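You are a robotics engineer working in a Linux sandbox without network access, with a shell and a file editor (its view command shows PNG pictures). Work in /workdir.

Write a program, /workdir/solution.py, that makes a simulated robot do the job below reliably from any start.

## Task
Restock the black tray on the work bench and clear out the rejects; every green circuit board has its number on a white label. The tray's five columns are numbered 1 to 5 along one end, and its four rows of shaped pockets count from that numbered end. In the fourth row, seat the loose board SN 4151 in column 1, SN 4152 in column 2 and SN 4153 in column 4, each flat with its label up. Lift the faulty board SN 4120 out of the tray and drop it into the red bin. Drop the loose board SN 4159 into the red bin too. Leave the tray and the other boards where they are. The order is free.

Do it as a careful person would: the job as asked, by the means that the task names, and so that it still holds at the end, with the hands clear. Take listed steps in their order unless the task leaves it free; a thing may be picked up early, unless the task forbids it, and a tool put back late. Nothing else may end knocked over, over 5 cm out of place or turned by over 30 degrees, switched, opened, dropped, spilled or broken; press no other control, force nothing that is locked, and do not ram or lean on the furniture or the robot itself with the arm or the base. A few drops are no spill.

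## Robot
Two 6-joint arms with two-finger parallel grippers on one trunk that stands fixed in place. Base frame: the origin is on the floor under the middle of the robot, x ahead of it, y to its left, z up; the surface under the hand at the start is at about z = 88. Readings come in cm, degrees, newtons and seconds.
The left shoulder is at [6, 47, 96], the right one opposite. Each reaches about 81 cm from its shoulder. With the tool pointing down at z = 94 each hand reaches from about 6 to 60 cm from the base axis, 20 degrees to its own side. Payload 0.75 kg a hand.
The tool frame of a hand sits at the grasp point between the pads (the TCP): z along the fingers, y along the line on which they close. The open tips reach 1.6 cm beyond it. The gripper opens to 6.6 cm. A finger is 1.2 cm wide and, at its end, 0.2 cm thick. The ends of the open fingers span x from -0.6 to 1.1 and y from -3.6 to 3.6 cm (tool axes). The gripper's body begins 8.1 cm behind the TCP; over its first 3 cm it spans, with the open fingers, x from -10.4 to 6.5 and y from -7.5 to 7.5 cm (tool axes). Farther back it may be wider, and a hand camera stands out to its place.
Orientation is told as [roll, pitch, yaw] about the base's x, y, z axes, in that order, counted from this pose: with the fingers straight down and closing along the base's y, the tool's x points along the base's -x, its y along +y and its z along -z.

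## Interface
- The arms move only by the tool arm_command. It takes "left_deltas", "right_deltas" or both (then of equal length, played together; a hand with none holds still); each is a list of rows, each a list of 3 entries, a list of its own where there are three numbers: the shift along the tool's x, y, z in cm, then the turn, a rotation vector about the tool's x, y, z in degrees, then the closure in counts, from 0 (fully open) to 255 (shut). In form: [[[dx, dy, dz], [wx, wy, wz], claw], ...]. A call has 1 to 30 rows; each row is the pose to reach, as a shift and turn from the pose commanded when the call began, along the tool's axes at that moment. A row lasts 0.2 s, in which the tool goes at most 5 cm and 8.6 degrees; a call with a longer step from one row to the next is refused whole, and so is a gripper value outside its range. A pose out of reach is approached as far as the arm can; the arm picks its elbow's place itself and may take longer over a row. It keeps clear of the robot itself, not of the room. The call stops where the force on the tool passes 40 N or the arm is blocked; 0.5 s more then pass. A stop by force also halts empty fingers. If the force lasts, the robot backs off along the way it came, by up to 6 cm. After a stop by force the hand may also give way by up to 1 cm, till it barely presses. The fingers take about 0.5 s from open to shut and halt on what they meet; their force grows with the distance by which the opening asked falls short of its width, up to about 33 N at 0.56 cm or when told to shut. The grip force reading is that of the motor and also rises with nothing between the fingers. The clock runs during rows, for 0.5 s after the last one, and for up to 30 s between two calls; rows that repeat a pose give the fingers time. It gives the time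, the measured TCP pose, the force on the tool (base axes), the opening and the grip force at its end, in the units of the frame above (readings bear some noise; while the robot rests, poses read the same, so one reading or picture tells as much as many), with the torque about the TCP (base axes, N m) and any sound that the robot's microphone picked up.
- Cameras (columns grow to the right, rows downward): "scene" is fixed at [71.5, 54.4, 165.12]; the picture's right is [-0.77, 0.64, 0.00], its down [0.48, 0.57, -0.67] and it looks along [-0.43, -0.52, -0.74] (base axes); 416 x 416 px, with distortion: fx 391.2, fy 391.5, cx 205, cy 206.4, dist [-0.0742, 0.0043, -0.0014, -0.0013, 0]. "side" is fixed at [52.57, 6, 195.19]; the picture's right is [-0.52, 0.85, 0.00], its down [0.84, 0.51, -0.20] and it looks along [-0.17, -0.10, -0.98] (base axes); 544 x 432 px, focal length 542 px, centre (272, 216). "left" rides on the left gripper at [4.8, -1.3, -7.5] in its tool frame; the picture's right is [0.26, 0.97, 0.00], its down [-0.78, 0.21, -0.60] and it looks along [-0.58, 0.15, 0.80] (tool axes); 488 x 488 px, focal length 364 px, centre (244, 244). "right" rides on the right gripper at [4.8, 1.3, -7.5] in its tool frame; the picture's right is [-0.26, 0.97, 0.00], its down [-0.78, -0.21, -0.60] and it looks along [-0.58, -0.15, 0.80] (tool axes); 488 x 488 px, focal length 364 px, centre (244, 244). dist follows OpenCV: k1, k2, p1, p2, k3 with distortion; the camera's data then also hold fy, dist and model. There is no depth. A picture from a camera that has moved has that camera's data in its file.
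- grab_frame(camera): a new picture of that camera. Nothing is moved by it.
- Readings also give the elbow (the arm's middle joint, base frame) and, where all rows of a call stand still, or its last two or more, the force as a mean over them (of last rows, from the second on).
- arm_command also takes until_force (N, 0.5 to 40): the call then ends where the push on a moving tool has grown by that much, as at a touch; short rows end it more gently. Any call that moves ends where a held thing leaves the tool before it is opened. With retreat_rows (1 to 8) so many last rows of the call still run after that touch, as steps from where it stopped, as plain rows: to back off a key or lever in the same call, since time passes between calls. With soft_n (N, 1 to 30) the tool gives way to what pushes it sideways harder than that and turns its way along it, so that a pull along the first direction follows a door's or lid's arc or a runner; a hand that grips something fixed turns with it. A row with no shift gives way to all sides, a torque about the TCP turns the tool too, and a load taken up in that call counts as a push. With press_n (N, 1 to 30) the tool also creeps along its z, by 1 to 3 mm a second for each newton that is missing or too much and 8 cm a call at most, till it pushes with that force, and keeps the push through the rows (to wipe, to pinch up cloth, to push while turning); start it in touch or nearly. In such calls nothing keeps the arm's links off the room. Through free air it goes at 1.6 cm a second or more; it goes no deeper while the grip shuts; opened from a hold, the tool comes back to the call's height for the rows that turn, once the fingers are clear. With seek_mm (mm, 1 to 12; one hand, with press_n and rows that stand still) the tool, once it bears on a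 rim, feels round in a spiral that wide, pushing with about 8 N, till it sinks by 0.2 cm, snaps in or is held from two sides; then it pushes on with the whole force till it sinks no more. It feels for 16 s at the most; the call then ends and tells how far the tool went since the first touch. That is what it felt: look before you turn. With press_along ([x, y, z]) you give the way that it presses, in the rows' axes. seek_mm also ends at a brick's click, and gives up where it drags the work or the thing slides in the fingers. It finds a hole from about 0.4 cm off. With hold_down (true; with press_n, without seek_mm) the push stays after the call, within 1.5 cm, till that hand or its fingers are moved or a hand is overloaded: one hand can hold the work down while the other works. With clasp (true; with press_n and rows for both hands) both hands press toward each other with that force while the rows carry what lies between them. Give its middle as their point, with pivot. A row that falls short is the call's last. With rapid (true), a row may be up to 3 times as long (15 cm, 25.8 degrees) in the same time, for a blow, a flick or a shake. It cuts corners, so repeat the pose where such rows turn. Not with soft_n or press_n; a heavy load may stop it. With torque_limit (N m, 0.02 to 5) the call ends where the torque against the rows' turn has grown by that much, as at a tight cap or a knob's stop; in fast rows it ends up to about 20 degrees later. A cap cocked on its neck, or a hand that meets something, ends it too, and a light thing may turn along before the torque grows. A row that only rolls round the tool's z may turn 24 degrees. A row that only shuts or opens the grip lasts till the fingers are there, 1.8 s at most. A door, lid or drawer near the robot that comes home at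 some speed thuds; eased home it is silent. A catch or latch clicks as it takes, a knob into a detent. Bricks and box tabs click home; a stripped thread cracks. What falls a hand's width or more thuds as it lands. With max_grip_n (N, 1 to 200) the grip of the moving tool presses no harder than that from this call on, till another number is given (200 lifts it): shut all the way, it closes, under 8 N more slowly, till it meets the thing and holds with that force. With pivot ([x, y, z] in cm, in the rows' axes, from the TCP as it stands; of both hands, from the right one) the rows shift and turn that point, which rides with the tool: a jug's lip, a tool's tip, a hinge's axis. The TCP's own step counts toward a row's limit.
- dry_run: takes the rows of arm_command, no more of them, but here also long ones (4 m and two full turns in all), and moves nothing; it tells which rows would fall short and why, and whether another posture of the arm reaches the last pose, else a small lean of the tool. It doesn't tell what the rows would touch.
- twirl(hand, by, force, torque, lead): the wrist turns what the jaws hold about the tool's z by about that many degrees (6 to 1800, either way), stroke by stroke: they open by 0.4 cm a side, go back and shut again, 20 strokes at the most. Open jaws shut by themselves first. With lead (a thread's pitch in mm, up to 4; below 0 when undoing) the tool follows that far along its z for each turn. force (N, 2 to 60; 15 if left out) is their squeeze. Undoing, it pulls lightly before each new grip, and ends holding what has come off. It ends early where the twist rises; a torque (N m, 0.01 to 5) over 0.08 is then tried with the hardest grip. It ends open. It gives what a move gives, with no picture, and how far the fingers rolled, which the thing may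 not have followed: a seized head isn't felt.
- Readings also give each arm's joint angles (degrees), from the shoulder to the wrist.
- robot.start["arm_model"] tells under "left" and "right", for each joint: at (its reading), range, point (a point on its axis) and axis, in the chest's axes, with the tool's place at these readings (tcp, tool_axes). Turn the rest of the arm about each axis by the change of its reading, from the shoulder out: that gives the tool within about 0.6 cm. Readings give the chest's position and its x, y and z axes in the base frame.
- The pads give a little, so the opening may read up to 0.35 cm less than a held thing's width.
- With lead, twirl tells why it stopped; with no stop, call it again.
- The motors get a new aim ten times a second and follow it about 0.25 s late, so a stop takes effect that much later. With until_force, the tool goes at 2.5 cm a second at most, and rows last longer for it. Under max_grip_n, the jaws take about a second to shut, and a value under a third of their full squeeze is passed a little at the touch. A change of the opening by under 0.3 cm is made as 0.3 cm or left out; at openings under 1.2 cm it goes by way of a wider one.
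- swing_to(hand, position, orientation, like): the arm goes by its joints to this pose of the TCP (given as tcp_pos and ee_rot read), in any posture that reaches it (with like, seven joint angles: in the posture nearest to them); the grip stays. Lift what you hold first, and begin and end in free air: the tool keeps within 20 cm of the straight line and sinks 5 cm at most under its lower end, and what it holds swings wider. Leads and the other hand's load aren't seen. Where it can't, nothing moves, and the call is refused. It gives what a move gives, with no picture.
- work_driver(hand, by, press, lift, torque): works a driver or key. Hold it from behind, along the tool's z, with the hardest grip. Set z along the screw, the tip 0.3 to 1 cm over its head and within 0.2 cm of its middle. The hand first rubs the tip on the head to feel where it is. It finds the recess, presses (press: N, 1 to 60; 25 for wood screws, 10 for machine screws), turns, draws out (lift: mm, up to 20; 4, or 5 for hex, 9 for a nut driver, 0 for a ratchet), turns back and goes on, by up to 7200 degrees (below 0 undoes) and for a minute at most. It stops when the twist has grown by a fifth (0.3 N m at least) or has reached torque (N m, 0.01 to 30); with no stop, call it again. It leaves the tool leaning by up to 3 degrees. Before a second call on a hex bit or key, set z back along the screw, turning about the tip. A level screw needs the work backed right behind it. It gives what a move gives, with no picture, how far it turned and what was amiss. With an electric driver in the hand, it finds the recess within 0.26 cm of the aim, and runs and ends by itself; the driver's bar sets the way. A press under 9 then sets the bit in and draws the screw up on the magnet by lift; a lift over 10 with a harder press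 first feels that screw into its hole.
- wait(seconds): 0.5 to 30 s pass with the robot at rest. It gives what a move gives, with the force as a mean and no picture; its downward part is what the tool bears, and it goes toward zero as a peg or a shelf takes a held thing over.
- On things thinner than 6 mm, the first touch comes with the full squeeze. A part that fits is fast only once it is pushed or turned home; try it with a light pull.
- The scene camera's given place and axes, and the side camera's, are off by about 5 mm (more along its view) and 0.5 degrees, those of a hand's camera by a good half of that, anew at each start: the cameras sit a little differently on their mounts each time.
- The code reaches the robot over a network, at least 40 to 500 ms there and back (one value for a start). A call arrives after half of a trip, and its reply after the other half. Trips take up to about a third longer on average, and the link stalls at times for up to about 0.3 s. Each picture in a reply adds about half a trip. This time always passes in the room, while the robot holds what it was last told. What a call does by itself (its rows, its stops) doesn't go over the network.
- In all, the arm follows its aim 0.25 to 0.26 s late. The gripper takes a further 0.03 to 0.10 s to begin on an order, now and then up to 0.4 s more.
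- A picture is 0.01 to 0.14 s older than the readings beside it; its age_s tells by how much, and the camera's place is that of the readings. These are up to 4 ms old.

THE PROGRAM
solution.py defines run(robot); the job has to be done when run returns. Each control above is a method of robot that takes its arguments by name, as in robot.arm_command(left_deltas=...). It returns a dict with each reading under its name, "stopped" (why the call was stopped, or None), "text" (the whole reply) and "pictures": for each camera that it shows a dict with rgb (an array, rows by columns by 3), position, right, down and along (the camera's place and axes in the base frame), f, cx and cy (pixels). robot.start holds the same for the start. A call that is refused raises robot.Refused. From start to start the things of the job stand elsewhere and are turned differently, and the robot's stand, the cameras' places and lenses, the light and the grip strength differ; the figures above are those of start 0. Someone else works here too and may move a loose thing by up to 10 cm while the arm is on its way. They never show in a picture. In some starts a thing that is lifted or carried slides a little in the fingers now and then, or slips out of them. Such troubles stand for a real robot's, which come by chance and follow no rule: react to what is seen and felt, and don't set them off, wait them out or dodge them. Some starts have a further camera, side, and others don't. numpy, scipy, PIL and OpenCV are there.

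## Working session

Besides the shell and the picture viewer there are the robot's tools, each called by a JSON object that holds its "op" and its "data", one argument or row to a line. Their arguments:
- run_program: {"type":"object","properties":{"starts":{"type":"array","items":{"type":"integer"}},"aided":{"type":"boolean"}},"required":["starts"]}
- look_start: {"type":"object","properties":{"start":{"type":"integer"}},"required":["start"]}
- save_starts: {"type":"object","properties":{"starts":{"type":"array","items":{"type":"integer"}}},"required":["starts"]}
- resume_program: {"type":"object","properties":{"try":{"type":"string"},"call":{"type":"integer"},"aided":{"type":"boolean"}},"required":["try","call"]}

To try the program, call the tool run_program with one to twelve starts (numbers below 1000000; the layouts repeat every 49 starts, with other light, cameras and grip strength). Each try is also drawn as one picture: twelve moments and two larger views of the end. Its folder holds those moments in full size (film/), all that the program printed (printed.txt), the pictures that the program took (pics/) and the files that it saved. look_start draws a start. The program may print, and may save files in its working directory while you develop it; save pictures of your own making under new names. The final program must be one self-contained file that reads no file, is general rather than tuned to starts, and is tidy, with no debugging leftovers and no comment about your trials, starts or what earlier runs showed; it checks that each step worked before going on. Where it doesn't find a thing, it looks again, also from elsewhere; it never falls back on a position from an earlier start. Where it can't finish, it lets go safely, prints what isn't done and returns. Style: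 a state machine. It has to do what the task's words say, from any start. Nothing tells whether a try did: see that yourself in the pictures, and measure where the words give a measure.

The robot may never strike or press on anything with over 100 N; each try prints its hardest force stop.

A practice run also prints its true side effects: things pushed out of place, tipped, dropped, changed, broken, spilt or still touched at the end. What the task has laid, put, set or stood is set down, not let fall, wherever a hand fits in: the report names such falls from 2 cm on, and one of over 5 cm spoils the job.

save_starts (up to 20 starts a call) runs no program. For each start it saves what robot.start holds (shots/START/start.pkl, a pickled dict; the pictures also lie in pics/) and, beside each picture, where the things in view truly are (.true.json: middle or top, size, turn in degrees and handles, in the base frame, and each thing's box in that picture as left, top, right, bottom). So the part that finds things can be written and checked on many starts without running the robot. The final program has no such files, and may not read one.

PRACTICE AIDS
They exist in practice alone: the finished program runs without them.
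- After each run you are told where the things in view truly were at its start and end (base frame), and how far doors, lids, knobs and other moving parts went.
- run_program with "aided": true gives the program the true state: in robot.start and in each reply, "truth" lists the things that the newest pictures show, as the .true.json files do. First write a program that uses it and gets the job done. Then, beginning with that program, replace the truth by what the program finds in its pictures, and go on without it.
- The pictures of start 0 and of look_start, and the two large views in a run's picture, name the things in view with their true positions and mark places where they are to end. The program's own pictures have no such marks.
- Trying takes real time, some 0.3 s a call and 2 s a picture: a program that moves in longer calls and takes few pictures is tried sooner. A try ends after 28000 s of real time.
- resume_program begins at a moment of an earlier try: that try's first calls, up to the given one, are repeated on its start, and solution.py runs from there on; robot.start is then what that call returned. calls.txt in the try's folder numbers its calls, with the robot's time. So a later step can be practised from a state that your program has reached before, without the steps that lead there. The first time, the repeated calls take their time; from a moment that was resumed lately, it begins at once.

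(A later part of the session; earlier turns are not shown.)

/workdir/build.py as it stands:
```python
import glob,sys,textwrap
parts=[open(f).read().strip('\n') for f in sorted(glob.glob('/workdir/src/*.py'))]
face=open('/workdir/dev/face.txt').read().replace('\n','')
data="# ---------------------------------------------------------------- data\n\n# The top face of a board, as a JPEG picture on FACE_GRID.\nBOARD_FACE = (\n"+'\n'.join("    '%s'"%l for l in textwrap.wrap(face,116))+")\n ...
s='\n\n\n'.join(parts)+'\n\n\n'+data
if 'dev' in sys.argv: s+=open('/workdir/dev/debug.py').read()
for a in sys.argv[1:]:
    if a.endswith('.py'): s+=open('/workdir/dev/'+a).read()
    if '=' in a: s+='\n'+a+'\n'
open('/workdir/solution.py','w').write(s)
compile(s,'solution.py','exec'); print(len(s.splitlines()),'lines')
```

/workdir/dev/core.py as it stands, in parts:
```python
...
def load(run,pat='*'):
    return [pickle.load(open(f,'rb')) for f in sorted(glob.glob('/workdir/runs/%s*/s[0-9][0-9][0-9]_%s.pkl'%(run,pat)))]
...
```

```bash
cd /workdir && python3 build.py dev && sed -n 330,589p src/70_job.py
```

```text
2226 lines
    def free_grips(self, point):
        """Each arm's best grip with no regard to a pocket; first that of the arm nearer to this point."""
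        for arm in sorted(self.arms, key=lambda arm: arm is not self.nearest_arm(point)):
            yield from filter(None, [plan_grip(self.scene, [arm], self.board.pose, None, self.order.failures)])

    def view_pocket(self, arm, hold):
        """Measures the tray from above the order's pocket; `hold` is the tool's pose in the board's frame."""
        for height, offset in ((13, 0), (17, 25), (21, -25)):
            target = self.seat_of(self.order)
            view = self.look_at(arm, target[:3, 3], CRUISE + height, yaw_of(target @ hold) + 180 + offset)
            if not self.scene.tray_seen:
                self.scene.search_tray(arm, view, self.scene.search(view))
            if self.scene.tray_seen:
                return
        raise Setback('the pocket is not in sight')

    def approach(self):
        """Brings the fingers over the board, which may not be in full view from up there."""
        scene, board, planned = self.scene, self.board, self.board.pose
        arm = self.use(self.grip.arm)
        arm.set_opening(FULL_OPENING)
        view = self.look_from(arm, backed(planned, 2.8) @ self.grip.tool)
        gone = not scene.watch(arm, view, board) and scene.finder.share(view, view.clear, inv(view.camera) @ planned) > 0.55
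        if gone or np.any(np.greater(gap(planned, board.pose), (1.2, 9))):
            raise Setback('the board is no longer where it was')
        if scene.tray_seen:
            target = self.seat_of(self.order) if self.direct else None
            self.grip = shape_grip(scene, arm, self.grip.way, board.pose, target) or self.grip
        arm.set_opening(self.grip.opening)
        return self.take

    def take(self):
        """Lowers the fingers to the grip, checking by eye at each stage, and closes them."""
        scene, arm, board, order, grip = self.scene, self.arm, self.board, self.order, self.grip
        planned = board.pose
        order.failures.append(grip.way)
        for distance, tolerance in ((2.8, 0.5), (1.1, 0.16), (0, 0.2)):
            for attempt in range(5):
                arm.settle(backed(board.pose, distance) @ grip.tool, TIP, tolerance / 2)
                if not scene.watch(arm, scene.look(arm), board):
                    raise Setback('the board is out of sight')
                if np.any(np.greater(gap(planned, board.pose), (1.2, 10))):
                    if distance > 1:
                        order.failures.pop()
                    raise Setback('the board has moved')
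                error = arm.miss(arm.within_reach(backed(board.pose, distance) @ grip.tool, FULL_REACH), TIP)[0]
                if arm.touching and (distance or np.linalg.norm(error) > 0.35):
                    raise Setback('a finger has met something')
                if arm.touching or np.linalg.norm(error) < tolerance * (1 + 0.25 * attempt):
                    break
            else:
                raise Setback('the fingers do not get to the grip')
        if board.number != order.number and (board.number is not None or order.lost_at is None):
            raise Setback('the label reads differently from close by')
        arm.set_opening(0)
        if abs(arm.opening - grip.way.width) > 0.5:
            raise Setback(f'the fingers closed to {arm.opening} cm')
        order.failures.pop()
        scene.boards.remove(board)
        arm.load, arm.way = inv(arm.tool) @ board.pose, grip.way
        self.taken_from, self.mishaps = board.pose, 0
        if board.place[2] < scene.bench + 2 and not scene.in_bin(board):
            self.spots.append(board.place[:2])
        return self.lift

    def lift(self):
        arm = self.arm
        arm.move(raised(arm.tool, 2), 0.3)
        self.scene.look(arm)
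        if self.direct:
            return self.carry_to_bin if self.order.destination == BIN else self.carry_to_pocket
        return self.turn_over if upturned(arm.way.frame) and tilt_of(arm.load) < 145 else self.lay_aside

    # -- states: changing the grip

    def drag(self):
        """Draws a board that the fingers can't get round away from the walls."""
        arm = self.use(self.nearest_arm(self.board.place))
        plan = plan_drag(self.scene, arm, self.board)
        if plan is None:
            self.order.tries += 2
            raise Setback('the fingers have no room at the board')
        tool, shifts = plan
        arm.travel(tool)
        arm.set_opening(0)
        arm.settle(raised(tool, 0.6), TIP, 0.3)
        self.lose(self.board.place + np.sum(shifts, axis=0))
        for shift in shifts:
            arm.wipe(shift)
        arm.move(raised(arm.tool, 3), 0.5)
        return self.choose

    def turn_over(self):
        """Turns a board that has landed on its face label up again."""
        scene, arm = self.scene, self.arm
        for stage in (self.use(arm).travel, lambda T: arm.settle(T, PIVOT, 0.25)):
            plan = turning_path(scene, arm)
            if plan is None:
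                return self.lay_aside
            path, load = plan
            stage(path[0])
            scene.look(arm)
        arm.trace(path[1:], 0.4)
        arm.load = load
        arm.rise()
        scene.look(arm)
        if tilt_of(arm.load) < 145:
            raise Setback('the board has not turned over')
        return self.lay_aside

    def lay_aside(self):
        """Sets the board down where it can be taken anew, or else where it lay; if that keeps failing, lets it go."""
        arm = self.arm
        if self.mishaps <= MAX_MISHAPS + 1:
            goal = place_aside(self.scene, arm, self.spots)
            if goal is None:
                lowest = apply(self.taken_from, BOARD_BOX)[:, 2].min()
                goal = holding(arm, arm.load, flat(*self.taken_from[:2, 3], lowest + 0.3, yaw_of(self.taken_from)))
            self.use(arm).travel(goal)
            arm.settle(raised(goal, 1.6), arm.load[:3, 3], 0.2)
            arm.move(raised(arm.tool, -1.5), 0.3)
        self.let_go(0.4)
        return self.choose if self.setbacks < MAX_SETBACKS else self.finish

    # -- states: seating

    def carry_to_pocket(self):
        scene, arm = self.scene, self.arm
        if self.mishaps:
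            self.view_pocket(arm, inv(arm.load))
        else:
            scene.tray_fix = self.preview
        self.use(arm).travel(self.seat_of(self.order) @ inv(arm.load))
        scene.look(arm)
        return self.line_up

    def load_errors(self, target):
        """How far the held board's corners are from those of a board at this pose, along its axes."""
        return apply(inv(target) @ self.arm.tool @ self.arm.load, BOARD_CORNERS) - BOARD_CORNERS

    def aim(self, height):
        """The pose for the held board at this height over its seat; it leaves the outer finger a little more room."""
        return self.seat_of(self.order) @ flat(0.08, 0, height, 0)

    def line_up(self):
        """Brings the board level and in line with the pocket's rim, just above it."""
        arm = self.arm
        for height, sideways, upright, tolerance in ((3.2, 0.5, 0.6, 0.3), (1.75, 0.1, 0.35, 0.08)):
            for attempt in range(6):
                arm.settle(self.aim(height) @ inv(arm.load), arm.load[:3, 3], tolerance)
                self.scene.look(arm)
                errors = np.abs(self.load_errors(self.aim(height)))
                if errors[:, :2].max() < sideways + 0.02 * attempt and errors[:, 2].max() < upright + 0.05 * attempt:
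                    break
            else:
                raise Setback('the board does not line up with the pocket')
        return self.insert

    def insert(self):
        """Lowers the board into the pocket, as far as the fingers have room."""
        scene, arm, opening = self.scene, self.arm, self.arm.way.width + 2 * RELEASE_GAP
        for lowest in np.arange(0, 0.95, 0.1):
            if np.all(room(scene, arm, self.aim(lowest) @ inv(arm.load), opening) > ROOM_NEEDED - (0, 0, 1, 1)):
                break
        else:
            self.mishaps = MAX_MISHAPS
            raise Setback('the board is held in a way that does not suit the pocket')
        errors, R = self.load_errors(self.aim(0)), (self.aim(0) @ inv(arm.load))[:3, :3]
        for height in (max(0.55, lowest), lowest, lowest):
            if errors[:, 2].min() > height + 0.25:
                arm.settle(pose(R, self.aim(height)[:3, 3] - R @ arm.load[:3, 3]), arm.load[:3, 3], 0.2)
                scene.look(arm)
                errors = self.load_errors(self.aim(0))
                if np.abs(errors[:, :2]).max() > 0.5 or np.ptp(errors[:, 2]) > 0.8:
                    raise Setback('the board has met the rim of the pocket')
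        if errors[:, 2].min() > lowest + 0.45:
            raise Setback('the board does not go into the pocket')
        return self.release

    def let_go(self, gap_each_side):
        """Opens the fingers a little and lifts them clear."""
        arm = self.arm
        self.board.fix = Fix(arm, arm.joints, inv(arm.mount) @ arm.load)
        self.scene.boards.append(self.board)
        arm.load = None
        arm.set_opening(arm.way.width + 2 * gap_each_side)
        arm.move(raised(arm.tool, 2), 0.3)
        arm.rise()

    def release(self):
        scene, arm = self.scene, self.arm
        self.let_go(RELEASE_GAP)
        if not scene.watch(arm, scene.look(arm), self.board) or not scene.seated(self.board, self.order.destination):
            raise Setback('the board is not seen to be seated')
        self.order.done = True
        return self.choose

    # -- states: discarding

    def place_in_bin(self):
        goal = place_in_bin(self.scene, self.arm, self.arm.load, self.arm.way.width + 1)
        if goal is None:
            raise Setback('the bin is out of reach')
        return goal

    def carry_to_bin(self):
        scene, arm = self.scene, self.arm
        if not (scene.bin_sure and bin_is_at(self.look_from(arm, self.place_in_bin()), scene.bin)):
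            if not self.measure_bin(arm, yaw_of(arm.tool) + 180):
                raise Setback('the bin is not in sight')
            arm.travel(self.place_in_bin())
        return self.drop

    def drop(self):
        scene, arm = self.scene, self.arm
        arm.settle(self.place_in_bin(), TIP, 0.5)
        self.let_go(0.5)
        scene.boards.remove(self.board)
        if scene.look(arm).green_area(raised(scene.bin, 1), *BIN_INNER) < 3:
            self.lose(scene.bin[:3, 3])
            raise Setback('the board is not seen in the bin')
        self.order.done = True
        self.back_in_bin |= upturned(self.board.pose)
        return self.choose

    # -- states: trouble and the end

    def recover(self):
        arm = self.arm
        if arm is None:
            return self.make_room if self.setbacks < 3 else None
        if arm.load is not None and arm.opening < EMPTY:
            self.lose(apply(arm.tool, arm.load[:3, 3]))
        if arm.load is not None:
            self.mishaps += 1
            return self.lift if self.mishaps < MAX_MISHAPS and self.setbacks < MAX_SETBACKS else self.lay_aside
        if arm.claw == 255:
            arm.set_opening(max(arm.opening + 0.6, 2.2))
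        arm.move(arm.within_reach(raised(arm.tool, 3)), 0.5)
        arm.rise()
        if self.setbacks >= MAX_SETBACKS:
            return self.finish
        return self.choose if self.calibrated else self.locate_tray

    def review(self):
        """Looks once more at each seated board."""
        for order in self.orders:
            if order.done and order.destination != BIN and not order.reviewed and order.tries < MAX_TRIES:
                order.done, order.reviewed, self.board = False, True, order.board
                return self.inspect
        return self.finish

    def finish(self):
        if self.arm:
            self.park(self.arm)
        return None


def run(robot):
    Job(robot).run()
```

{"op": "run_program", "data": {
  "starts": [46]
}}

```text
start 46: the program ran to its end; ended at 726 s after 316 calls; force stops 0; side effects: none; picture: runs/025_start46/film.png
truly, at the start (base frame, cm): circuit board middle [50.8, -38.0, 88.7], turned 0.0 degrees; bench tray pocket D1 top [41.6, -16.7, 91.1], turned 90.0 degrees; circuit board middle [37.1, -39.5, 88.7], turned -123.0 degrees; bench tray pocket D2 top [41.6, -9.4, 91.1], turned 90.0 degrees; circuit board middle [51.0, 24.0, 88.7], turned 90.0 degrees; bench tray pocket D4 top [41.6, 5.3, 91.1], turned 90.0 degrees; circuit board middle [41.6, 12.7, 91.8], turned 90.0 degrees; rework bin middle [34.7, 33.6, 91.0], turned 17.0 degrees; circuit board middle [51.0, 33.0, 88.7], turned 90.0 degrees; circuit board middle [41.6, -2.0, 91.8], turned 90.0 degrees; circuit board middle [52.8, 12.7, 91.8], turned 90.0 degrees; circuit board middle [52.8, 5.4, 91.8], turned 90.0 degrees; circuit board middle [52.9, -9.4, 91.8], turned 90.0 degrees; bench tray middle [59.0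, -2.0, 91.7], turned 90.0 degrees; tester power switch middle [59.7, 31.0, 96.6], turned to 0.0 degrees (shut 0.0, open 90.0); circuit board middle [64.0, 12.7, 91.8], turned 90.0 degrees
truly, at the end (base frame, cm): circuit board middle [41.4, -16.7, 91.8], turned 90.0 degrees; bench tray pocket D1 top [41.3, -16.8, 91.1], turned 90.0 degrees; circuit board middle [41.6, -9.3, 91.8], turned 90.0 degrees; bench tray pocket D2 top [41.3, -9.4, 91.1], turned 90.0 degrees; circuit board middle [41.5, 5.2, 91.8], turned 90.0 degrees; bench tray pocket D4 top [41.3, 5.3, 91.1], turned 90.0 degrees; circuit board middle [35.6, 33.5, 90.3], turned 108.0 degrees; rework bin middle [34.7, 33.6, 91.0], turned 18.0 degrees; circuit board middle [35.9, 33.4, 89.1], turned 111.0 degrees; white near button middle [34.4, -48.0, 90.4], slid to -0.0 (shut 0.0, open 0.4); black far button middle [34.4, -53.0, 90.4], slid to -0.0 (shut 0.0, open 0.4); drive switch middle [44.5, -48.5, 90.9], turned to 0.0 degrees (shut 0.0, open 90.0); clamp switch middle [44.5, -56.0, 90.9], turned to 0.0 degrees (shut 0.0, open 90.0); red stop button middle [35.5, -64.5, 91.8], slid to 0.0 (shut 0.0, open 0.7); green start button middle [59.5, 49.0, 96.1], slid to -0.0 (shut 0.0, open 0.4); tester power switch middle [59.7, 31.0, 96.6], turned to 0.0 degrees (shut 0.0, open 90.0)
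truly, parts that move: tester power switch turns from 0 (shut) to 90 (open) degrees: 0 at the start, 0 to 0 on the way, 0 at the end; green start button slides from 0 (shut) to 4 (open) mm: -0 at the start, -0 to -0 on the way, -0 at the end; white near button slides from 0 (shut) to 4 (open) mm: -0 at the start, -0 to -0 on the way, -0 at the end; black far button slides from 0 (shut) to 4 (open) mm: -0 at the start, -0 to -0 on the way, -0 at the end; drive switch turns from 0 (shut) to 90 (open) degrees: 0 at the start, 0 to 0 on the way, 0 at the end; clamp switch turns from 0 (shut) to 90 (open) degrees: 0 at the start, 0 to 0 on the way, 0 at the end; red stop button slides from 0 (shut) to 7 (open) mm: 0 at the start, 0 to 0 on the way, 0 at the end
The job is done.
pics 89 calls 316 sim 725 real 961
```

```bash
cd /workdir && grep -n "SETBACK" runs/025_start46/log.txt; awk '/TAKE/{c++} c>=1' runs/025_start46/log.txt | grep -v "scan\|green" | cut -c1-220 | head -150
```

```text
  64  173.0 TAKE 4153
  65  176.0       play n9 [  0.3    1.18   9.28  -0.42 -11.06   0.2 ] err [-0.05 -0.07 -0.19  0.34  0.15  0.  ] s0 [ 0.04 -0.9   0.04 -0.2   0.16 -0.11] xyz [-0.   -0.08  0.16]
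  66  176.0   p24 l tcp[47.02 23.14 93.34] op2.90 
  66  176.0     watch True 4153 [50.42 24.56 88.24] rpy[0.1 0.3 0.6] d0.03 tip [ 0.1  -0.03  2.98] w0[ 0.1 -0.2 -0.1]
  67  178.6       play n4 [-0.01  0.91  2.23 -0.25 -3.16 -0.07] err [ 0.01 -0.25  0.4  -0.25 -0.3  -0.33] s0 [ 0.2  0.9  0.3 -0.2 -0.2  0.2] xyz [-0.03  0.1   0.01]
  68  179.9       play n1 [0.   0.   0.   0.22 0.   0.29] err [ 0.01 -0.01  0.11 -0.02 -0.09 -0.19] s0 [ 0.04  0.9  -0.1   0.05  0.1   0.13] xyz [-0.02  0.01 -0.05]
  69  181.4       play n1 [ 0.    0.    0.    0.   -0.26  0.27] err [-0.02  0.19 -0.03 -0.01  0.03  0.13] s0 [ 0.03  0.9  -0.21  0.2   0.18  0.2 ] xyz [ 0.    0.02 -0.14]
  70  181.4   p25 l tcp[47.02 23.27 91.28] op2.90 
  70  181.4     watch True 4153 [50.41 24.61 88.21] rpy[0.2 0.3 0.6] d0.05 tip [0.01 0.01 0.94] w0[-0.2 -0.2 -0.1]
  71  183.6       play n3 [ 0.    1.14  0.    0.   -0.3   0.  ] err [ 0.04  0.07  0.03  0.02 -0.48  0.1 ] s0 [ 0.06  0.71 -0.18  0.2  -0.2   0.07] xyz [ 0.1  -0.11 -0.08]
  72  185.0       play n1 [ 0.    0.    0.    0.    0.38 -0.22] err [-0.03  0.22  0.02 -0.01  0.13 -0.18] s0 [ 0.01  0.83 -0.21  0.18  0.2  -0.03] xyz [-0.06  0.06 -0.19]
  73  186.4       play n1 [ 0.    0.   -0.52  0.    0.52  0.  ] err [ 0.02  0.02  0.16  0.01  0.02 -0.  ] s0 [ 0.04  0.61 -0.24  0.19  0.07 -0.02] xyz [-0.09  0.03 -0.1 ]
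  74  187.8       play n1 [ 0.    0.    0.    0.   -0.25  0.  ] err [-0.    0.02 -0.06  0.1   0.02 -0.1 ] s0 [ 0.02  0.59 -0.3   0.18  0.18 -0.02] xyz [ 0.01 -0.04  0.02]
  75  189.1       play n1 [ 0.    0.    0.   -0.21  0.    0.35] err [-0.02  0.02 -0.03  0.11 -0.23 -0.05] s0 [ 0.02  0.57 -0.24  0.09 -0.2   0.08] xyz [ 0.07 -0.06 -0.  ]
  76  190.5       play n1 [0.   0.   0.   0.   0.33 0.  ] err [-0.02  0.02 -0.01 -0.51 -0.34  0.1 ] s0 [ 0.04  0.55 -0.21 -0.2   0.03  0.2 ] xyz [ 0.2   0.1  -0.01]
  77  190.5   p26 l tcp[47.23 23.34 90.24] op2.90 
  77  190.5     watch True 4153 [50.43 24.6  88.25] rpy[-0.2  0.6  0.4] d0.04 tip [-0.08  0.19 -0.15] w0[ 0.   1.1 -0.2]
  78  192.3       play n1 [ 0.    0.    0.    0.44  0.31 -0.32] err [ 0.05  0.02 -0.   -0.02  0.07 -0.18] s0 [ 0.06  0.53 -0.2   0.2   0.2   0.1 ] xyz [-0.04 -0.02 -0.02]
  79  193.7       play n1 [0.   0.   0.   0.   0.   0.19] err [-0.01  0.01  0.01 -0.    0.    0.41] s0 [ 0.01  0.51 -0.19  0.2   0.13 -0.02] xyz [-0.    0.01 -0.01]
  80  195.2       play n1 [ 0.    0.    0.    0.    0.   -0.41] err [ 0.01  0.02  0.01 -0.04 -0.    0.21] s0 [ 0.02  0.5  -0.2   0.2   0.12 -0.2 ] xyz [-0.    0.01 -0.02]
  81  196.6       play n1 [ 0.   0.   0.   0.   0.  -0.2] err [ 0.01  0.02  0.01  0.01 -0.    0.2 ] s0 [ 0.01  0.49 -0.21  0.2   0.13 -0.2 ] xyz [-0.01 -0.01 -0.02]
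  82  198.0       play n1 [ 0.    0.   -0.43  0.    0.49 -0.16] err [ 0.    0.01  0.25  0.2  -0.13 -0.54] s0 [-0.    0.47 -0.22  0.19  0.13 -0.2 ] xyz [-0.11 -0.02 -0.13]
  83  199.4       play n1 [ 0.    0.    0.   -0.3  -0.23  0.6 ] err [-0.   -0.   -0.32  0.1   0.31 -0.3 ] s0 [-0.01  0.46 -0.3  -0.01  0.2   0.2 ] xyz [ 0.03 -0.05  0.16]
  84  199.4   p27 l tcp[47.09 23.21 90.41] op2.90 
  84  199.4     watch True 4153 [50.42 24.58 88.24] rpy[0.1 0.3 0.5] d0.02 tip [0.03 0.04 0.06] w0[0.9 0.7 0.4]
  85  201.7 LIFT 4153
  86  204.1       play n6 [ 0.   -1.14 -2.08  0.    3.22 -0.01] err [-0.01  1.    0.12 -0.21  0.05  0.01] s0 [-0.01  0.46  0.02 -0.2  -0.2   0.2 ] xyz [-0.09  0.14 -0.89]
  87  204.1   p28 l tcp[47.1  23.34 91.53] op1.59 tip@board[ 0.01 -0.02  0.06] w0[-1.4  2.9  0.1] 
  87  204.1 CARRY_TO_POCKET 4153
  88  208.1       play n12 [  0.    -2.69 -12.69   0.01  15.38  -0.1 ] err [ 0.08 -0.59  0.32  0.18 -0.37 -0.3 ] s0 [ 0.   -0.9  -0.3   0.05  0.15  0.03] xyz [-0.09 -0.1   0.32]
  89  212.5       play n16 [ 23.95  12.93 -20.48  -2.37   4.79  23.92] err [ 0.34 -0.12 -1.11 -0.93  0.92 -0.12] s0 [-0.08 -0.31 -0.3   0.02  0.2   0.1 ] xyz [-0.01  0.02  0.71]
  90  212.5   p29 l tcp[ 37.88   4.46 100.7 ] op1.66 tray d[-0.01  0.05 -0.02] 0.02 sd[0.02 0.01 0.03] tip@board[-0.01  0.01  0.22] w0[-10.8  14.1  -0.2] 
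  90  212.5 LINE_UP 4153
  91  216.2       play n10 [  4.9    7.57  -4.67 -12.89   4.9    3.48] err [ 0.62 -0.53  0.38 -0.7  -0.21  0.32] s0 [-0.14  0.9   0.3   0.2  -0.2   0.2 ] xyz [-0.29 -0.18  0.37]
  92  217.8       play n2 [-1.18  0.    0.    2.13  0.   -1.16] err [ 0.23  0.26 -0.49 -0.24  0.14  0.16] s0 [-0.2   0.9  -0.3   0.2   0.2  -0.12] xyz [-0.06 -0.16  0.02]
  93  217.8   p30 l tcp[37.7   4.14 97.05] op1.66 tray d[ 0.03 -0.02  0.09] 0.13 sd[0.03 0.02 0.03] tip@board[-0.01  0.01  0.23] w0[-10.6  14.1  -0.2] 
  93  217.8     errors h3.20 mean [-0.12 -0.11  0.02] max [0.13 0.13 0.13] zmin -0.08
  94  220.5       play n5 [ 0.    0.    2.98 -0.24 -2.44  1.  ] err [-0.07  0.11 -0.33 -0.25  0.28  0.2 ] s0 [-0.2   0.64  0.19  0.2   0.06 -0.2 ] xyz [0.12 0.08 0.08]
  95  221.9       play n1 [ 0.    0.    0.    0.41  0.   -0.62] err [-0.02  0.03  0.21  0.09 -0.21  0.22] s0 [-0.13  0.52  0.3   0.05 -0.2   0.  ] xyz [-0.   -0.01 -0.15]
  96  221.9   p31 l tcp[37.79  4.23 95.44] op1.63 tray d[ 0.01  0.01 -0.01] 0.14 sd[0.02 0.01 0.02] tip@board[-0.01  0.02  0.22] w0[-10.6  14.1  -0.1] 
  96  221.9     errors h1.75 mean [-0.04  0.02 -0.11] max [0.05 0.03 0.17] zmin -0.17
  96  221.9 INSERT 4153
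  96  221.9     errors h0.00 mean [-0.04  0.02  1.64] max [0.05 0.03 1.73] zmin 1.58
  97  224.4       play n4 [ 0.    0.    2.14  0.   -2.03  0.61] err [ 0.02  0.08 -0.01  0.01 -0.22 -0.21] s0 [-0.11  0.49  0.09  0.11  0.01 -0.2 ] xyz [ 0.02 -0.08 -0.08]
  98  224.4   p32 l tcp[37.85  4.14 94.25] op1.63 tray d[ 0.01 -0.   -0.01] 0.18 sd[0.02 0.01 0.02] tip@board[-0.01  0.01  0.24] w0[-10.5  14.1  -0.2] 
  98  224.4     errors h0.00 mean [ 0.02 -0.07  0.44] max [0.04 0.08 0.52] zmin 0.38
  99  226.5       play n2 [ 0.    0.    0.69  0.   -0.52  0.47] err [-0.    0.03 -0.5  -0.    0.2   0.03] s0 [-0.13  0.41  0.3   0.1   0.02  0.2 ] xyz [ 0.05 -0.08  0.22]
 100  226.5   p33 l tcp[37.88  4.1  94.12] op1.63 tray d[-0.01  0.01 -0.01] 0.06 sd[0.02 0.01 0.02] tip@board[-0.01  0.01  0.23] w0[-10.4  14.1  -0.2] 
 100  226.5     errors h-0.00 mean [ 0.06 -0.09  0.33] max [0.07 0.1  0.4 ] zmin 0.27
 100  226.5 RELEASE 4153
 102  230.9       play n6 [ 0.    0.26 -4.3  -0.16  3.9  -1.08] err [-0.    0.38 -0.35 -0.25  0.38 -0.42] s0 [-0.13  0.38  0.3   0.1  -0.2   0.17] xyz [ 0.05  0.07 -0.15]
 103  233.4       play n6 [ 0.29 -6.63  4.72 -0.61 -4.38 -0.33] err [ 0.33  0.8  -0.39 -0.18  0.32 -0.27] s0 [-0.13  0.52  0.05  0.05 -0.18  0.2 ] xyz [-0.18 -0.19 -0.52]
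 104  233.4   p34 l tcp[37.84  4.08 98.9 ] op2.14 tray d[-0.01 -0.02 -0.01] 0.16 sd[0.02 0.01 0.03] 
 104  233.4     watch True 4153 [41.52  5.79 91.45] rpy[0.1 0.3 0.4] d0.42 tip [0.12 0.08 5.45] w0[-13.5   9.7   1.2]
 104  233.4 INSPECT 4153
 105  235.5       play n2 [ 0.04 -0.77  0.38 -0.09 -0.42 -0.09] err [ 0.29  0.03 -0.07 -0.2  -0.01 -0.41] s0 [-0.13 -0.9   0.3  -0.02 -0.2   0.07] xyz [-0.15 -0.15  0.03]
 107  238.8       play n2 [ 0.03 -0.5  -0.03 -0.07 -0.06 -0.13] err [ 0.19  0.3  -0.38 -0.12  0.05 -0.57] s0 [-0.09 -0.9   0.3   0.   -0.19  0.2 ] xyz [-0.06 -0.18 -0.06]
 108  244.2       play n21 [-31.8   -8.23  16.43  -0.66   1.54 -27.67] err [-0.44 -0.57  0.07  1.14 -0.27 -0.73] s0 [ 0.01 -0.9   0.22 -0.08 -0.2   0.2 ] xyz [-0.01 -0.01  0.31]
 109  244.2   p35 l tcp[50.35 29.93 99.43] op6.58 
 109  244.2     watch True None [50.34 33.48 88.32] rpy[-0.2  1.   0.5] d0.15 tip [ 0.89 -2.79  9.25] w4[-0.9 18.8  0.1]
 109  244.2 PEER 4153
 111  250.8       play n15 [ -5.96  -4.43   6.07   8.18  -5.99 -49.8 ] err [-0.55  0.61 -0.4   0.61  0.27 -0.3 ] s0 [ 0.2  0.9 -0.3 -0.2  0.2  0.2] xyz [ 0.14  0.2  -0.32]
 112  255.0       play n15 [ -5.87  -4.94   7.03   7.79  -7.07 -51.16] err [-0.47  0.19 -0.11  0.49 -0.14 -0.54] s0 [ 0.2 -0.9  0.3 -0.2 -0.2  0.1] xyz [ 0.16  0.18 -0.09]
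 113  255.0   p36 l tcp[50.91 34.86 99.07] op1.54 
 113  255.0     watch True None [50.3  33.48 88.27] rpy[0.5 0.8 0.4] d0.07 tip [-4.29 -2.35  8.69] w3[-0.9  0.7 -0.1]
 114  258.2       play n8 [ 0.47  1.85  8.06 -0.49 -9.84  0.54] err [-0.14 -0.7   0.2   0.11 -0.09 -0.14] s0 [ 0.2  -0.9   0.3  -0.2  -0.06  0.2 ] xyz [-0.01  0.08  0.47]
 115  258.2   p37 l tcp[50.74 34.76 93.88] op1.54 
 115  258.2     watch False None [50.3  33.48 88.27] rpy[0.5 0.8 0.4] d0.00 tip [-4.2  -2.22  3.51] w3[-0.7  1.3 -0.1]
 116  261.5       play n8 [-0.   -1.85 -7.36 -0.    9.21  0.02] err [ 0.01  0.3   0.67 -0.09 -0.33  0.08] s0 [ 0.2   0.9   0.1  -0.2  -0.11  0.2 ] xyz [-0.13  0.06 -0.59]
 116  261.5 INSPECT 4153
 117  263.2       play n2 [-0.   -0.12 -0.93 -0.    1.05  0.  ] err [ 0.01  0.06 -0.03  0.01 -0.02 -0.  ] s0 [ 0.19 -0.9  -0.3  -0.11  0.2   0.12] xyz [ 0.02 -0.02 -0.03]
 119  270.3       play n20 [  4.95   7.88 -12.79  -6.19  12.02  64.37] err [ 0.04 -0.14 -0.22 -0.22  0.31  0.03] s0 [ 0.18 -0.9  -0.27 -0.11  0.2   0.12] xyz [-0.02  0.05  0.24]
 120  275.5       play n20 [  4.33   9.33 -13.35  -5.84  10.94  62.07] err [ 0.05  0.29 -0.65 -0.37  0.39 -0.27] s0 [ 0.16  0.9  -0.08  0.02 -0.11  0.17] xyz [0.1  0.03 0.1 ]
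 121  275.5   p38 l tcp[51.72 30.59 99.33] op6.58 
 121  275.5     watch True 4159 [50.4  33.45 88.38] rpy[0.  0.9 0.6] d0.16 tip [ 0.29 -1.85  9.11] w4[  2.1  18.2 -29.3]
 121  275.5 PREPARE 4159
 122  281.2       play n20 [ -5.2  -26.73  19.79  20.3   11.9   60.16] err [-0.13 -0.08  0.07 -0.12 -0.32 -0.06] s0 [ 0.15  0.61  0.3   0.17 -0.19  0.2 ] xyz [ 0.1   0.08 -0.02]
 123  281.2   p39 l tcp[ 38.18  33.33 111.44] op6.58 
 123  281.2     bin True True [33.99 33.77] 18
 123  281.2     grip ('left', '1.0 2.87', '[-0.    0.02 -0.  ] w0[ 3.3 12.2 -0.4]', array([0.9 , 2.85, 8.92, 8.33]))
 123  281.2 APPROACH 4159
 124  286.1       play n15 [  2.69   5.1    3.47  -8.68 -13.42 -44.86] err [ 0.17 -0.25 -0.04 -0.19  0.37  0.36] s0 [-0.07 -0.82  0.23  0.2   0.2   0.2 ] xyz [-0.16  0.01  0.22]
 125  290.4       play n15 [  2.28   6.16   2.03  -7.92 -12.8  -42.3 ] err [ 0.18  0.07  0.08 -0.2  -0.02 -0.1 ] s0 [ 0.03  0.9   0.3  -0.01 -0.2  -0.2 ] xyz [-0.04 -0.06 -0.08]
 126  290.4   p40 l tcp[47.16 31.73 99.34] op6.58 
 126  290.4     watch True 4159 [50.27 33.53 88.31] rpy[0.3 0.8 0.6] d0.17 tip [0.08 0.04 9.  ] w0[ 3.5 12.2 -0.1]
 127  292.6     regrip 1.0 2.87 [-0.    0.02 -0.  ] w0[ 3.3 12.2 -0.4] [0.75 2.52 8.84 8.52] in pocket [ 9.08 20.28 -3.1 ]
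 127  292.6 TAKE 4159
 128  295.8       play n10 [ -0.02   1.87   8.94  -0.15 -10.83   2.4 ] err [-0.1  -0.11 -0.07 -0.16  0.02  0.3 ] s0 [ 0.02  0.83  0.22 -0.   -0.18 -0.1 ] xyz [0.08 0.11 0.13]
 129  295.8   p41 l tcp[47.13 31.95 93.26] op2.88 
 129  295.8     watch True 4159 [50.3  33.54 88.29] rpy[0.3 0.6 0.6] d0.04 tip [-0.09  0.08  2.95] w0[ 3.2 12.3 -0.7]
 130  298.2       play n4 [ 0.08  1.    2.06  0.06 -3.01  0.2 ] err [ 0.1   0.03  0.16  0.23 -0.29  0.4 ] s0 [-0.1   0.9   0.3  -0.04 -0.2  -0.1 ] xyz [-0.05 -0.15 -0.12]
 131  299.7       play n1 [ 0.    0.    0.   -0.48  0.    0.  ] err [ 0.02  0.1   0.09  0.08 -0.1  -0.1 ] s0 [ 0.1   0.87  0.14 -0.03  0.09 -0.2 ] xyz [-0.04 -0.03 -0.12]
 132  301.1       play n1 [ 0.    0.    0.   -0.15  0.    0.  ] err [-0.    0.    0.18 -0.15 -0.01  0.1 ] s0 [ 0.08  0.77  0.05 -0.2   0.19 -0.1 ] xyz [-0.06  0.09 -0.08]
 133  302.4       play n1 [ 0.    0.   -0.59  0.23  0.63 -0.24] err [0.04 0.06 0.13 0.19 0.06 0.14] s0 [ 0.08  0.77 -0.14 -0.05  0.2  -0.2 ] xyz [-0.12 -0.04 -0.11]
 134  303.8       play n1 [ 0.    0.    0.   -0.3  -0.24  0.  ] err [ 0.01 -0.02 -0.04 -0.11 -0.18 -0.2 ] s0 [ 0.05  0.71 -0.3   0.01  0.14 -0.2 ] xyz [ 0.09 -0.01  0.03]
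 135  305.2       play n1 [0.   0.   0.   0.   0.23 0.2 ] err [ 0.    0.03 -0.05  0.01 -0.01 -0.2 ] s0 [ 0.04  0.73 -0.26 -0.09 -0.02  0.  ] xyz [ 0.02 -0.02  0.  ]
 136  305.2   p42 l tcp[47.09 31.88 91.34] op2.88 
 136  305.2     watch True 4159 [50.3  33.53 88.31] rpy[0.4 0.7 0.5] d0.03 tip [-0.04  0.06  1.02] w0[ 3.2 12.6 -0.3]
 137  307.5       play n3 [ 0.    1.32  0.    0.   -0.31  0.24] err [ 0.01 -0.05 -0.04  0.   -0.21  0.26] s0 [ 0.04  0.7  -0.21 -0.1   0.2   0.2 ] xyz [ 0.09 -0.05  0.04]
 138  308.9       play n1 [ 0.    0.    0.    0.    0.24 -0.26] err [-0.03  0.22 -0.06 -0.01 -0.12 -0.14] s0 [ 0.03  0.9  -0.17 -0.1   0.01 -0.06] xyz [ 0.06  0.   -0.15]
 139  310.3       play n1 [0.   0.   0.   0.   0.17 0.  ] err [-0.    0.02 -0.02 -0.   -0.09 -0.  ] s0 [ 0.06  0.68 -0.11 -0.09  0.2  -0.06] xyz [ 0.04 -0.02 -0.01]
 140  310.3   p43 l tcp[47.13 31.88 90.23] op2.88 
 140  310.3     watch True 4159 [50.29 33.56 88.34] rpy[0.  1.3 0.4] d0.04 tip [-0.01  0.1  -0.16] w0[ 3.5 13.4 -0.4]
 141  312.6 LIFT 4159
 142  314.9       play n6 [ 0.   -1.27 -1.93  0.08  3.15 -0.56] err [0.09 0.88 0.29 0.01 0.02 0.26] s0 [ 0.06  0.66 -0.08 -0.09  0.2  -0.06] xyz [-0.22  0.02 -0.8 ]
 143  314.9   p44 l tcp[46.88 31.89 91.43] op1.59 tip@board[-0.01 -0.04  0.03] w0[ 1.9 14.   0.2] 
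 143  314.9 CARRY_TO_BIN 4159
 144  318.8       play n11 [  0.    -3.38 -11.63  -0.04  14.79  -2.61] err [ 0.06 -0.34  0.11 -0.18 -0.09 -0.19] s0 [-0.03 -0.9  -0.3   0.19  0.18 -0.2 ] xyz [-0.02  0.03  0.22]
 145  322.4       play n12 [ 10.07 -24.3   35.02   3.37  -9.37  28.67] err [ 0.19 -1.14  0.11 -0.43 -0.14  0.03] s0 [-0.09 -0.56 -0.3  -0.02  0.2  -0.01] xyz [-0.03  0.08  0.56]
 146  322.4   p45 l tcp[ 32.12  31.72 100.22] op1.61 tip@board[-0.01 -0.01  0.15] w0[-4.8 13.6 -0.1] 
 146  322.4     bin_is_at True 45.1875 3.0
 146  322.4 DROP 4159
 147  326.6       play n12 [  2.86   3.11  11.44  -4.85 -16.62   7.17] err [ 0.35 -0.95 -0.21 -0.24  0.06  0.33] s0 [ 0.01  0.24  0.19  0.2  -0.06  0.17] xyz [ 0.07 -0.2   0.6 ]
 149  331.0       play n6 [ 0.   -1.58 -2.29  0.24  3.78 -0.86] err [-0.01  0.05  0.04 -0.05  0.1   0.06] s0 [-0.15  0.9   0.3   0.04 -0.2  -0.13] xyz [-0.03  0.05 -0.04]
 150  333.4       play n6 [ 0.   -2.35 -5.11  0.29  7.29 -1.6 ] err [ 0.02 -0.07  0.21  0.02 -0.08  0.1 ] s0 [-0.14 -0.9  -0.3   0.2   0.1  -0.2 ] xyz [-0.07  0.03 -0.07]
 151  333.4   p46 l tcp[32.13 31.51 99.24] op2.69 
 151  333.4 INSPECT 4159
 152  339.7       play n23 [-27.57 -13.07 -10.63  11.99  15.66  41.93] err [-0.41 -0.7   0.45  0.72 -0.26 -0.43] s0 [-0.16 -0.83 -0.3   0.18  0.2  -0.2 ] xyz [-0.22 -0.02  0.09]
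 153  344.9       play n20 [  2.84   5.14   3.53  -2.38 -14.88 -57.13] err [-0.04 -0.04  0.27 -0.22 -0.02 -0.07] s0 [ 0.2  -0.35  0.3  -0.2  -0.2   0.2 ] xyz [-0.07 -0.12 -0.13]
 154  350.3       play n20 [  1.92   6.39   1.84  -2.13 -14.56 -57.14] err [-0.02  0.03  0.12 -0.27  0.14  0.24] s0 [ 0.2   0.9   0.03  0.02 -0.18 -0.13] xyz [-0.06 -0.12 -0.09]
 155  355.5       play n20 [  0.99   7.43   0.42  -1.72 -14.29 -57.8 ] err [ 0.04  0.2   0.31 -0.38 -0.08  0.1 ] s0 [ 0.2   0.87  0.18  0.07 -0.2  -0.2 ] xyz [-0.08 -0.1  -0.32]
 156  355.5   p47 r tcp[ 46.93 -37.37  98.81] op6.60 
 156  355.5     watch True 4151 [ 50.9  -37.43  88.28] rpy[ -0.3   0.2 -89.9] d0.26 tip [ 1.31 -2.7   8.67] w4[-0.6 20.  -0.4]
 156  355.5 PREPARE 4151
 156  355.5     grip ('right', '0.0 2.91', '[0. 0. 0.] w0[0. 0. 0.]', array([4.85, 3.24, 8.69, 9.39]))
 157  357.8       play n2 [-0.   -0.18 -0.48  0.05  0.65 -0.09] err [ 0.08  0.07  0.22 -0.06 -0.11 -0.21] s0 [ 0.16  0.7  -0.3   0.18 -0.12 -0.2 ] xyz [-0.07  0.03 -0.17]
 158  359.4       play n2 [-0.   -0.09 -0.25  0.03  0.34 -0.05] err [ 0.03 -0.03  0.13 -0.02 -0.29 -0.35] s0 [ 0.08 -0.9  -0.3   0.2   0.2   0.01] xyz [ 0.03  0.03 -0.03]
 159  365.1       play n22 [ 3.75  0.86 -3.62  6.05  5.12 68.97] err [ 0.04 -0.1   0.04 -0.15  0.52 -0.07] s0 [ 0.06 -0.87 -0.3   0.2   0.2   0.15] xyz [-0.18 -0.08  0.  ]
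 160  370.6       play n22 [ 3.46  2.02 -3.32  6.34  3.16 69.35] err [ 0.12  0.17 -0.02 -0.24  0.22 -0.05] s0 [ 0.16  0.9  -0.3   0.2  -0.2   0.2 ] xyz [-0.06 -0.01 -0.13]
 161  376.2       play n22 [ 3.17  2.48 -4.41  6.57  3.92 69.63] err [ 0.14  0.1  -0.03 -0.07  0.13 -0.23] s0 [ 0.08  0.73 -0.28  0.2  -0.02  0.2 ] xyz [-0.07  0.06 -0.07]
 162  381.8       play n22 [ 2.98  3.49 -5.28  6.48  4.08 70.13] err [ 0.17  0.32 -0.44 -0.16  0.41  0.47] s0 [ 0.06  0.8  -0.27  0.2   0.07  0.2 ] xyz [-0.01  0.1  -0.04]
 163  381.8   p48 r tcp[ 41.51 -19.82 101.66] op6.60 tray d[-0.01  0.07  0.01] 0.73 sd[0.03 0.01 0.09] 
 164  385.1       play n8 [ 13.12   5.72  -5.65 -18.67   9.46  16.74] err [ 0.07  0.4  -0.57 -0.13  0.42  0.46] s0 [ 0.03  0.58  0.14  0.2  -0.2  -0.2 ] xyz [ 0.08  0.08 -0.01]
 165  385.1   p49 r tcp[ 38.19 -17.34  99.17] op6.60 tray d[0.01 0.02 0.04] 0.25 sd[0.03 0.03 0.08] 
 165  385.1 APPROACH 4151
 166  391.1       play n22 [ -6.76  -1.     1.39   0.25  -0.54 -74.3 ] err [ 0.08  0.12  0.01  0.02 -0.27  0.5 ] s0 [ 0.13  0.5   0.27 -0.07 -0.2  -0.2 ] xyz [ 0.04  0.11 -0.1 ]
 167  396.7       play n22 [ -6.89   0.1   -0.26   0.24   0.14 -74.86] err [ 0.09  0.19 -0.47  0.26  0.24  0.06] s0 [-0.2  -0.9   0.29  0.18  0.07 -0.2 ] xyz [0.03 0.2  0.1 ]
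 168  402.5       play n22 [ -6.74   1.19  -1.59  -0.01   0.28 -74.27] err [-0.19  0.51 -0.68  0.44  0.44 -0.53] s0 [-0.2   0.71  0.17 -0.06 -0.12 -0.2 ] xyz [ 0.14  0.06 -0.04]
 169  408.1       play n22 [ -6.15   2.    -3.1   -0.18   0.67 -73.35] err [-0.38  0.49 -0.61  0.67  0.32 -0.45] s0 [-0.01  0.39  0.3  -0.2  -0.2   0.2 ] xyz [ 0.18 -0.02 -0.07]
 170  408.1   p50 r tcp[ 49.8  -34.05  99.11] op6.60 
 170  408.1     watch True 4151 [ 50.92 -37.39  88.36] rpy[ -0.3  -0.2 -89.7] d0.08 tip [-0.14  0.08  8.64] w0[ 1.  -0.4  0.2]
 171  410.4     regrip 0.0 2.91 [0. 0. 0.] w0[0. 0. 0.] [4.83 3.44 8.74 9.33] in pocket [  9.27 -50.67  -3.52]
 171  410.4 TAKE 4151
 172  413.4       play n9 [  0.64   1.79   8.62  -1.05 -10.65   0.57] err [-0.21  0.26 -0.57  0.36  0.06 -0.27] s0 [ 0.18  0.41  0.3  -0.2  -0.12  0.2 ] xyz [0.25 0.03 0.08]
 173  414.9       play n2 [0.   0.   0.   0.   0.68 0.  ] err [ 0.14  0.13  0.26 -0.29  0.23  0.2 ] s0 [ 0.2   0.64  0.3  -0.2  -0.2   0.2 ] xyz [-0.21 -0.05 -0.23]
 174  416.6       play n2 [ 0.    0.    0.    0.   -0.61  0.  ] err [ 0.09  0.02 -0.02 -0.2   0.36  0.2 ] s0 [ 0.06  0.51  0.04  0.09 -0.03 -0.  ] xyz [-0.11 -0.03 -0.01]
 175  416.6   p51 r tcp[ 49.54 -34.02  93.1 ] op2.90 
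 175  416.6     watch True 4151 [ 50.97 -37.37  88.35] rpy[ -0.2  -0.1 -89.7] d0.05 tip [0.16 0.09 2.63] w0[-0.4 -0.8  0. ]
 176  419.1       play n5 [ 0.    0.    3.04  0.   -4.66  0.  ] err [ 0.07  0.09 -0.05  0.19 -0.09 -0.1 ] s0 [-0.03  0.49  0.06  0.2  -0.2  -0.2 ] xyz [ 0.01  0.12 -0.05]
 177  420.5       play n1 [ 0.    0.    0.   -0.24  0.    0.  ] err [-0.03  0.03  0.04 -0.27 -0.21 -0.  ] s0 [-0.09  0.39  0.3   0.01 -0.11 -0.1 ] xyz [ 0.08 -0.1  -0.04]
```

```bash
cd /workdir && ls runs/024_start46/pics | head -8; ls runs/024_start46/pics | wc -l; cat runs/024_start46/pics/$(ls runs/024_start46/pics | grep json | sed -n 40p); echo; python3 - <<'E'
import json,glob,os
for f in sorted(glob.glob('runs/024_start46/pics/*.json')):
    if 'true' in f: continue
    d=json.load(open(f))
    n=os.path.basename(f)
    if 'right' in n: print(n[:-5], [round(x,1) for x in d['position']], [round(x,2) for x in d['along']])
E
```

```text
000_left.json
000_left.png
000_right.json
000_right.png
000_scene.json
000_scene.png
000_side.json
000_side.png
278
{"position": [46.3, 34.15, 99.42], "right": [0.9652, 0.2512, 0.0726], "down": [0.2012, -0.8906, 0.4077], "along": [0.1672, -0.379, -0.9102], "f": 363.7, "cx": 244.0, "cy": 244.0, "age_s": 0.023}
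000_right [21.8, -10.1, 120.1] [0.57, -0.16, -0.8]
008_right [27.1, -41.0, 118.4] [0.58, -0.15, -0.8]
033_right [37.8, -8.7, 114.5] [0.36, 0.11, -0.93]
037_right [39.6, -5.1, 111.9] [0.17, -0.35, -0.92]
039_right [41.1, -2.9, 109.2] [-0.14, -0.6, -0.79]
042_right [45.6, -6.2, 116.2] [-0.06, -0.23, -0.97]
046_right [31.6, -9.4, 119.6] [0.65, 0.15, -0.75]
049_right [38.1, -36.5, 121.2] [0.56, -0.11, -0.82]
150_right [48.9, -38.9, 107.8] [-0.26, 0.12, -0.96]
157_right [42.7, -18.1, 109.9] [-0.15, -0.31, -0.94]
159_right [39.5, -12.8, 106.2] [-0.14, -0.62, -0.77]
166_right [54.3, -35.9, 106.7] [-0.57, 0.14, -0.81]
169_right [54.3, -35.7, 100.9] [-0.56, 0.12, -0.82]
172_right [54.6, -35.6, 98.8] [-0.59, 0.11, -0.8]
174_right [54.5, -35.6, 97.8] [-0.58, 0.11, -0.81]
177_right [54.4, -35.6, 99.0] [-0.59, 0.11, -0.8]
184_right [39.3, -12.8, 107.0] [-0.15, -0.62, -0.77]
186_right [39.6, -12.5, 104.1] [-0.14, -0.62, -0.77]
191_right [39.5, -12.8, 102.5] [-0.13, -0.62, -0.77]
194_right [39.4, -12.9, 101.0] [-0.13, -0.61, -0.78]
198_right [39.2, -13.1, 106.4] [-0.14, -0.61, -0.78]
203_right [37.0, -37.0, 108.0] [0.3, 0.09, -0.95]
207_right [42.7, -10.8, 109.9] [-0.14, -0.31, -0.94]
210_right [39.5, -5.4, 106.3] [-0.14, -0.61, -0.78]
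213_right [36.9, -43.3, 106.8] [0.45, 0.36, -0.82]
216_right [37.1, -43.6, 100.7] [0.43, 0.36, -0.82]
219_right [36.7, -43.6, 98.9] [0.46, 0.38, -0.81]
222_right [36.9, -43.6, 97.9] [0.45, 0.37, -0.81]
225_right [36.7, -43.7, 99.7] [0.44, 0.37, -0.82]
229_right [39.6, -5.3, 106.8] [-0.14, -0.62, -0.77]
233_right [39.6, -5.4, 104.0] [-0.14, -0.62, -0.78]
239_right [39.5, -5.5, 102.6] [-0.14, -0.61, -0.78]
241_right [39.4, -5.6, 101.4] [-0.14, -0.6, -0.79]
243_right [39.4, -5.5, 100.8] [-0.13, -0.6, -0.79]
247_right [39.5, -5.4, 106.5] [-0.14, -0.6, -0.79]
251_right [42.6, -3.3, 107.7] [-0.14, -0.3, -0.94]
294_right [42.6, -17.9, 107.3] [-0.15, -0.31, -0.94]
296_right [42.5, -18.1, 109.7] [-0.16, -0.32, -0.93]
298_right [39.3, -13.0, 106.9] [-0.14, -0.59, -0.79]
300_right [39.7, -13.1, 106.9] [-0.15, -0.6, -0.79]
304_right [39.4, -13.1, 103.3] [-0.14, -0.6, -0.78]
306_right [39.6, -12.9, 101.6] [-0.15, -0.62, -0.77]
316_right [42.6, -18.0, 107.7] [-0.15, -0.31, -0.94]
318_right [42.5, -18.2, 109.7] [-0.15, -0.31, -0.94]
320_right [39.2, -13.1, 106.8] [-0.14, -0.58, -0.8]
322_right [39.8, -13.2, 106.5] [-0.15, -0.61, -0.78]
325_right [39.6, -12.9, 103.6] [-0.14, -0.61, -0.78]
332_right [39.5, -13.0, 101.8] [-0.13, -0.61, -0.78]
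341_right [42.5, -18.0, 107.5] [-0.15, -0.3, -0.94]
343_right [42.4, -18.1, 109.7] [-0.16, -0.3, -0.94]
345_right [45.2, -14.0, 106.8] [-0.15, -0.58, -0.8]
347_right [45.6, -14.0, 106.7] [-0.15, -0.6, -0.78]
351_right [45.4, -13.9, 103.3] [-0.15, -0.61, -0.78]
353_right [45.3, -13.9, 101.7] [-0.14, -0.61, -0.78]
355_right [45.2, -13.9, 100.8] [-0.13, -0.6, -0.79]
359_right [45.1, -13.9, 102.2] [-0.14, -0.61, -0.78]
362_right [45.0, -14.2, 107.5] [-0.12, -0.56, -0.82]
365_right [45.0, -14.4, 103.6] [-0.12, -0.56, -0.82]
368_right [45.2, -14.3, 101.9] [-0.14, -0.56, -0.82]
370_right [45.2, -14.3, 101.0] [-0.13, -0.56, -0.82]
375_right [44.9, -14.7, 101.6] [-0.13, -0.55, -0.83]
379_right [47.6, -20.7, 110.2] [-0.15, -0.3, -0.94]
381_right [44.7, -15.1, 108.0] [-0.11, -0.49, -0.87]
384_right [44.9, -15.0, 104.0] [-0.1, -0.49, -0.86]
391_right [44.9, -15.2, 102.5] [-0.11, -0.49, -0.87]
394_right [44.7, -15.2, 101.4] [-0.1, -0.47, -0.88]
400_right [44.5, -15.5, 101.8] [-0.1, -0.48, -0.87]
404_right [47.7, -20.6, 110.2] [-0.15, -0.31, -0.94]
406_right [44.5, -15.8, 107.9] [-0.07, -0.41, -0.91]
409_right [44.4, -16.0, 103.9] [-0.07, -0.42, -0.91]
417_right [44.4, -16.0, 102.5] [-0.08, -0.4, -0.91]
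419_right [44.6, -15.9, 101.4] [-0.09, -0.4, -0.91]
435_right [52.0, -39.2, 107.6] [-0.17, -0.31, -0.94]
437_right [42.3, -18.0, 110.0] [-0.14, -0.32, -0.94]
439_right [39.3, -13.1, 106.7] [-0.13, -0.57, -0.81]
441_right [48.8, -33.9, 106.3] [-0.17, -0.61, -0.77]
444_right [48.8, -34.0, 100.4] [-0.15, -0.61, -0.78]
446_right [48.4, -34.0, 98.7] [-0.14, -0.61, -0.78]
453_right [48.7, -34.0, 97.6] [-0.16, -0.61, -0.78]
456_right [48.9, -34.0, 99.5] [-0.17, -0.61, -0.78]
460_right [39.3, -13.1, 107.3] [-0.15, -0.58, -0.8]
462_right [39.6, -13.3, 103.8] [-0.15, -0.56, -0.81]
469_right [39.3, -13.6, 102.0] [-0.14, -0.56, -0.82]
471_right [39.5, -13.4, 101.1] [-0.15, -0.56, -0.81]
477_right [39.5, -13.4, 101.6] [-0.17, -0.58, -0.8]
481_right [47.7, -20.6, 110.2] [-0.16, -0.3, -0.94]
483_right [39.7, -13.7, 107.7] [-0.16, -0.53, -0.83]
485_right [39.8, -13.8, 104.4] [-0.16, -0.53, -0.84]
492_right [40.0, -13.6, 102.7] [-0.2, -0.55, -0.81]
494_right [39.9, -13.7, 101.5] [-0.18, -0.54, -0.82]
496_right [39.8, -13.7, 101.1] [-0.18, -0.53, -0.83]
500_right [39.9, -13.8, 106.7] [-0.19, -0.54, -0.82]
503_right [42.6, -10.4, 107.3] [-0.15, -0.31, -0.94]
```

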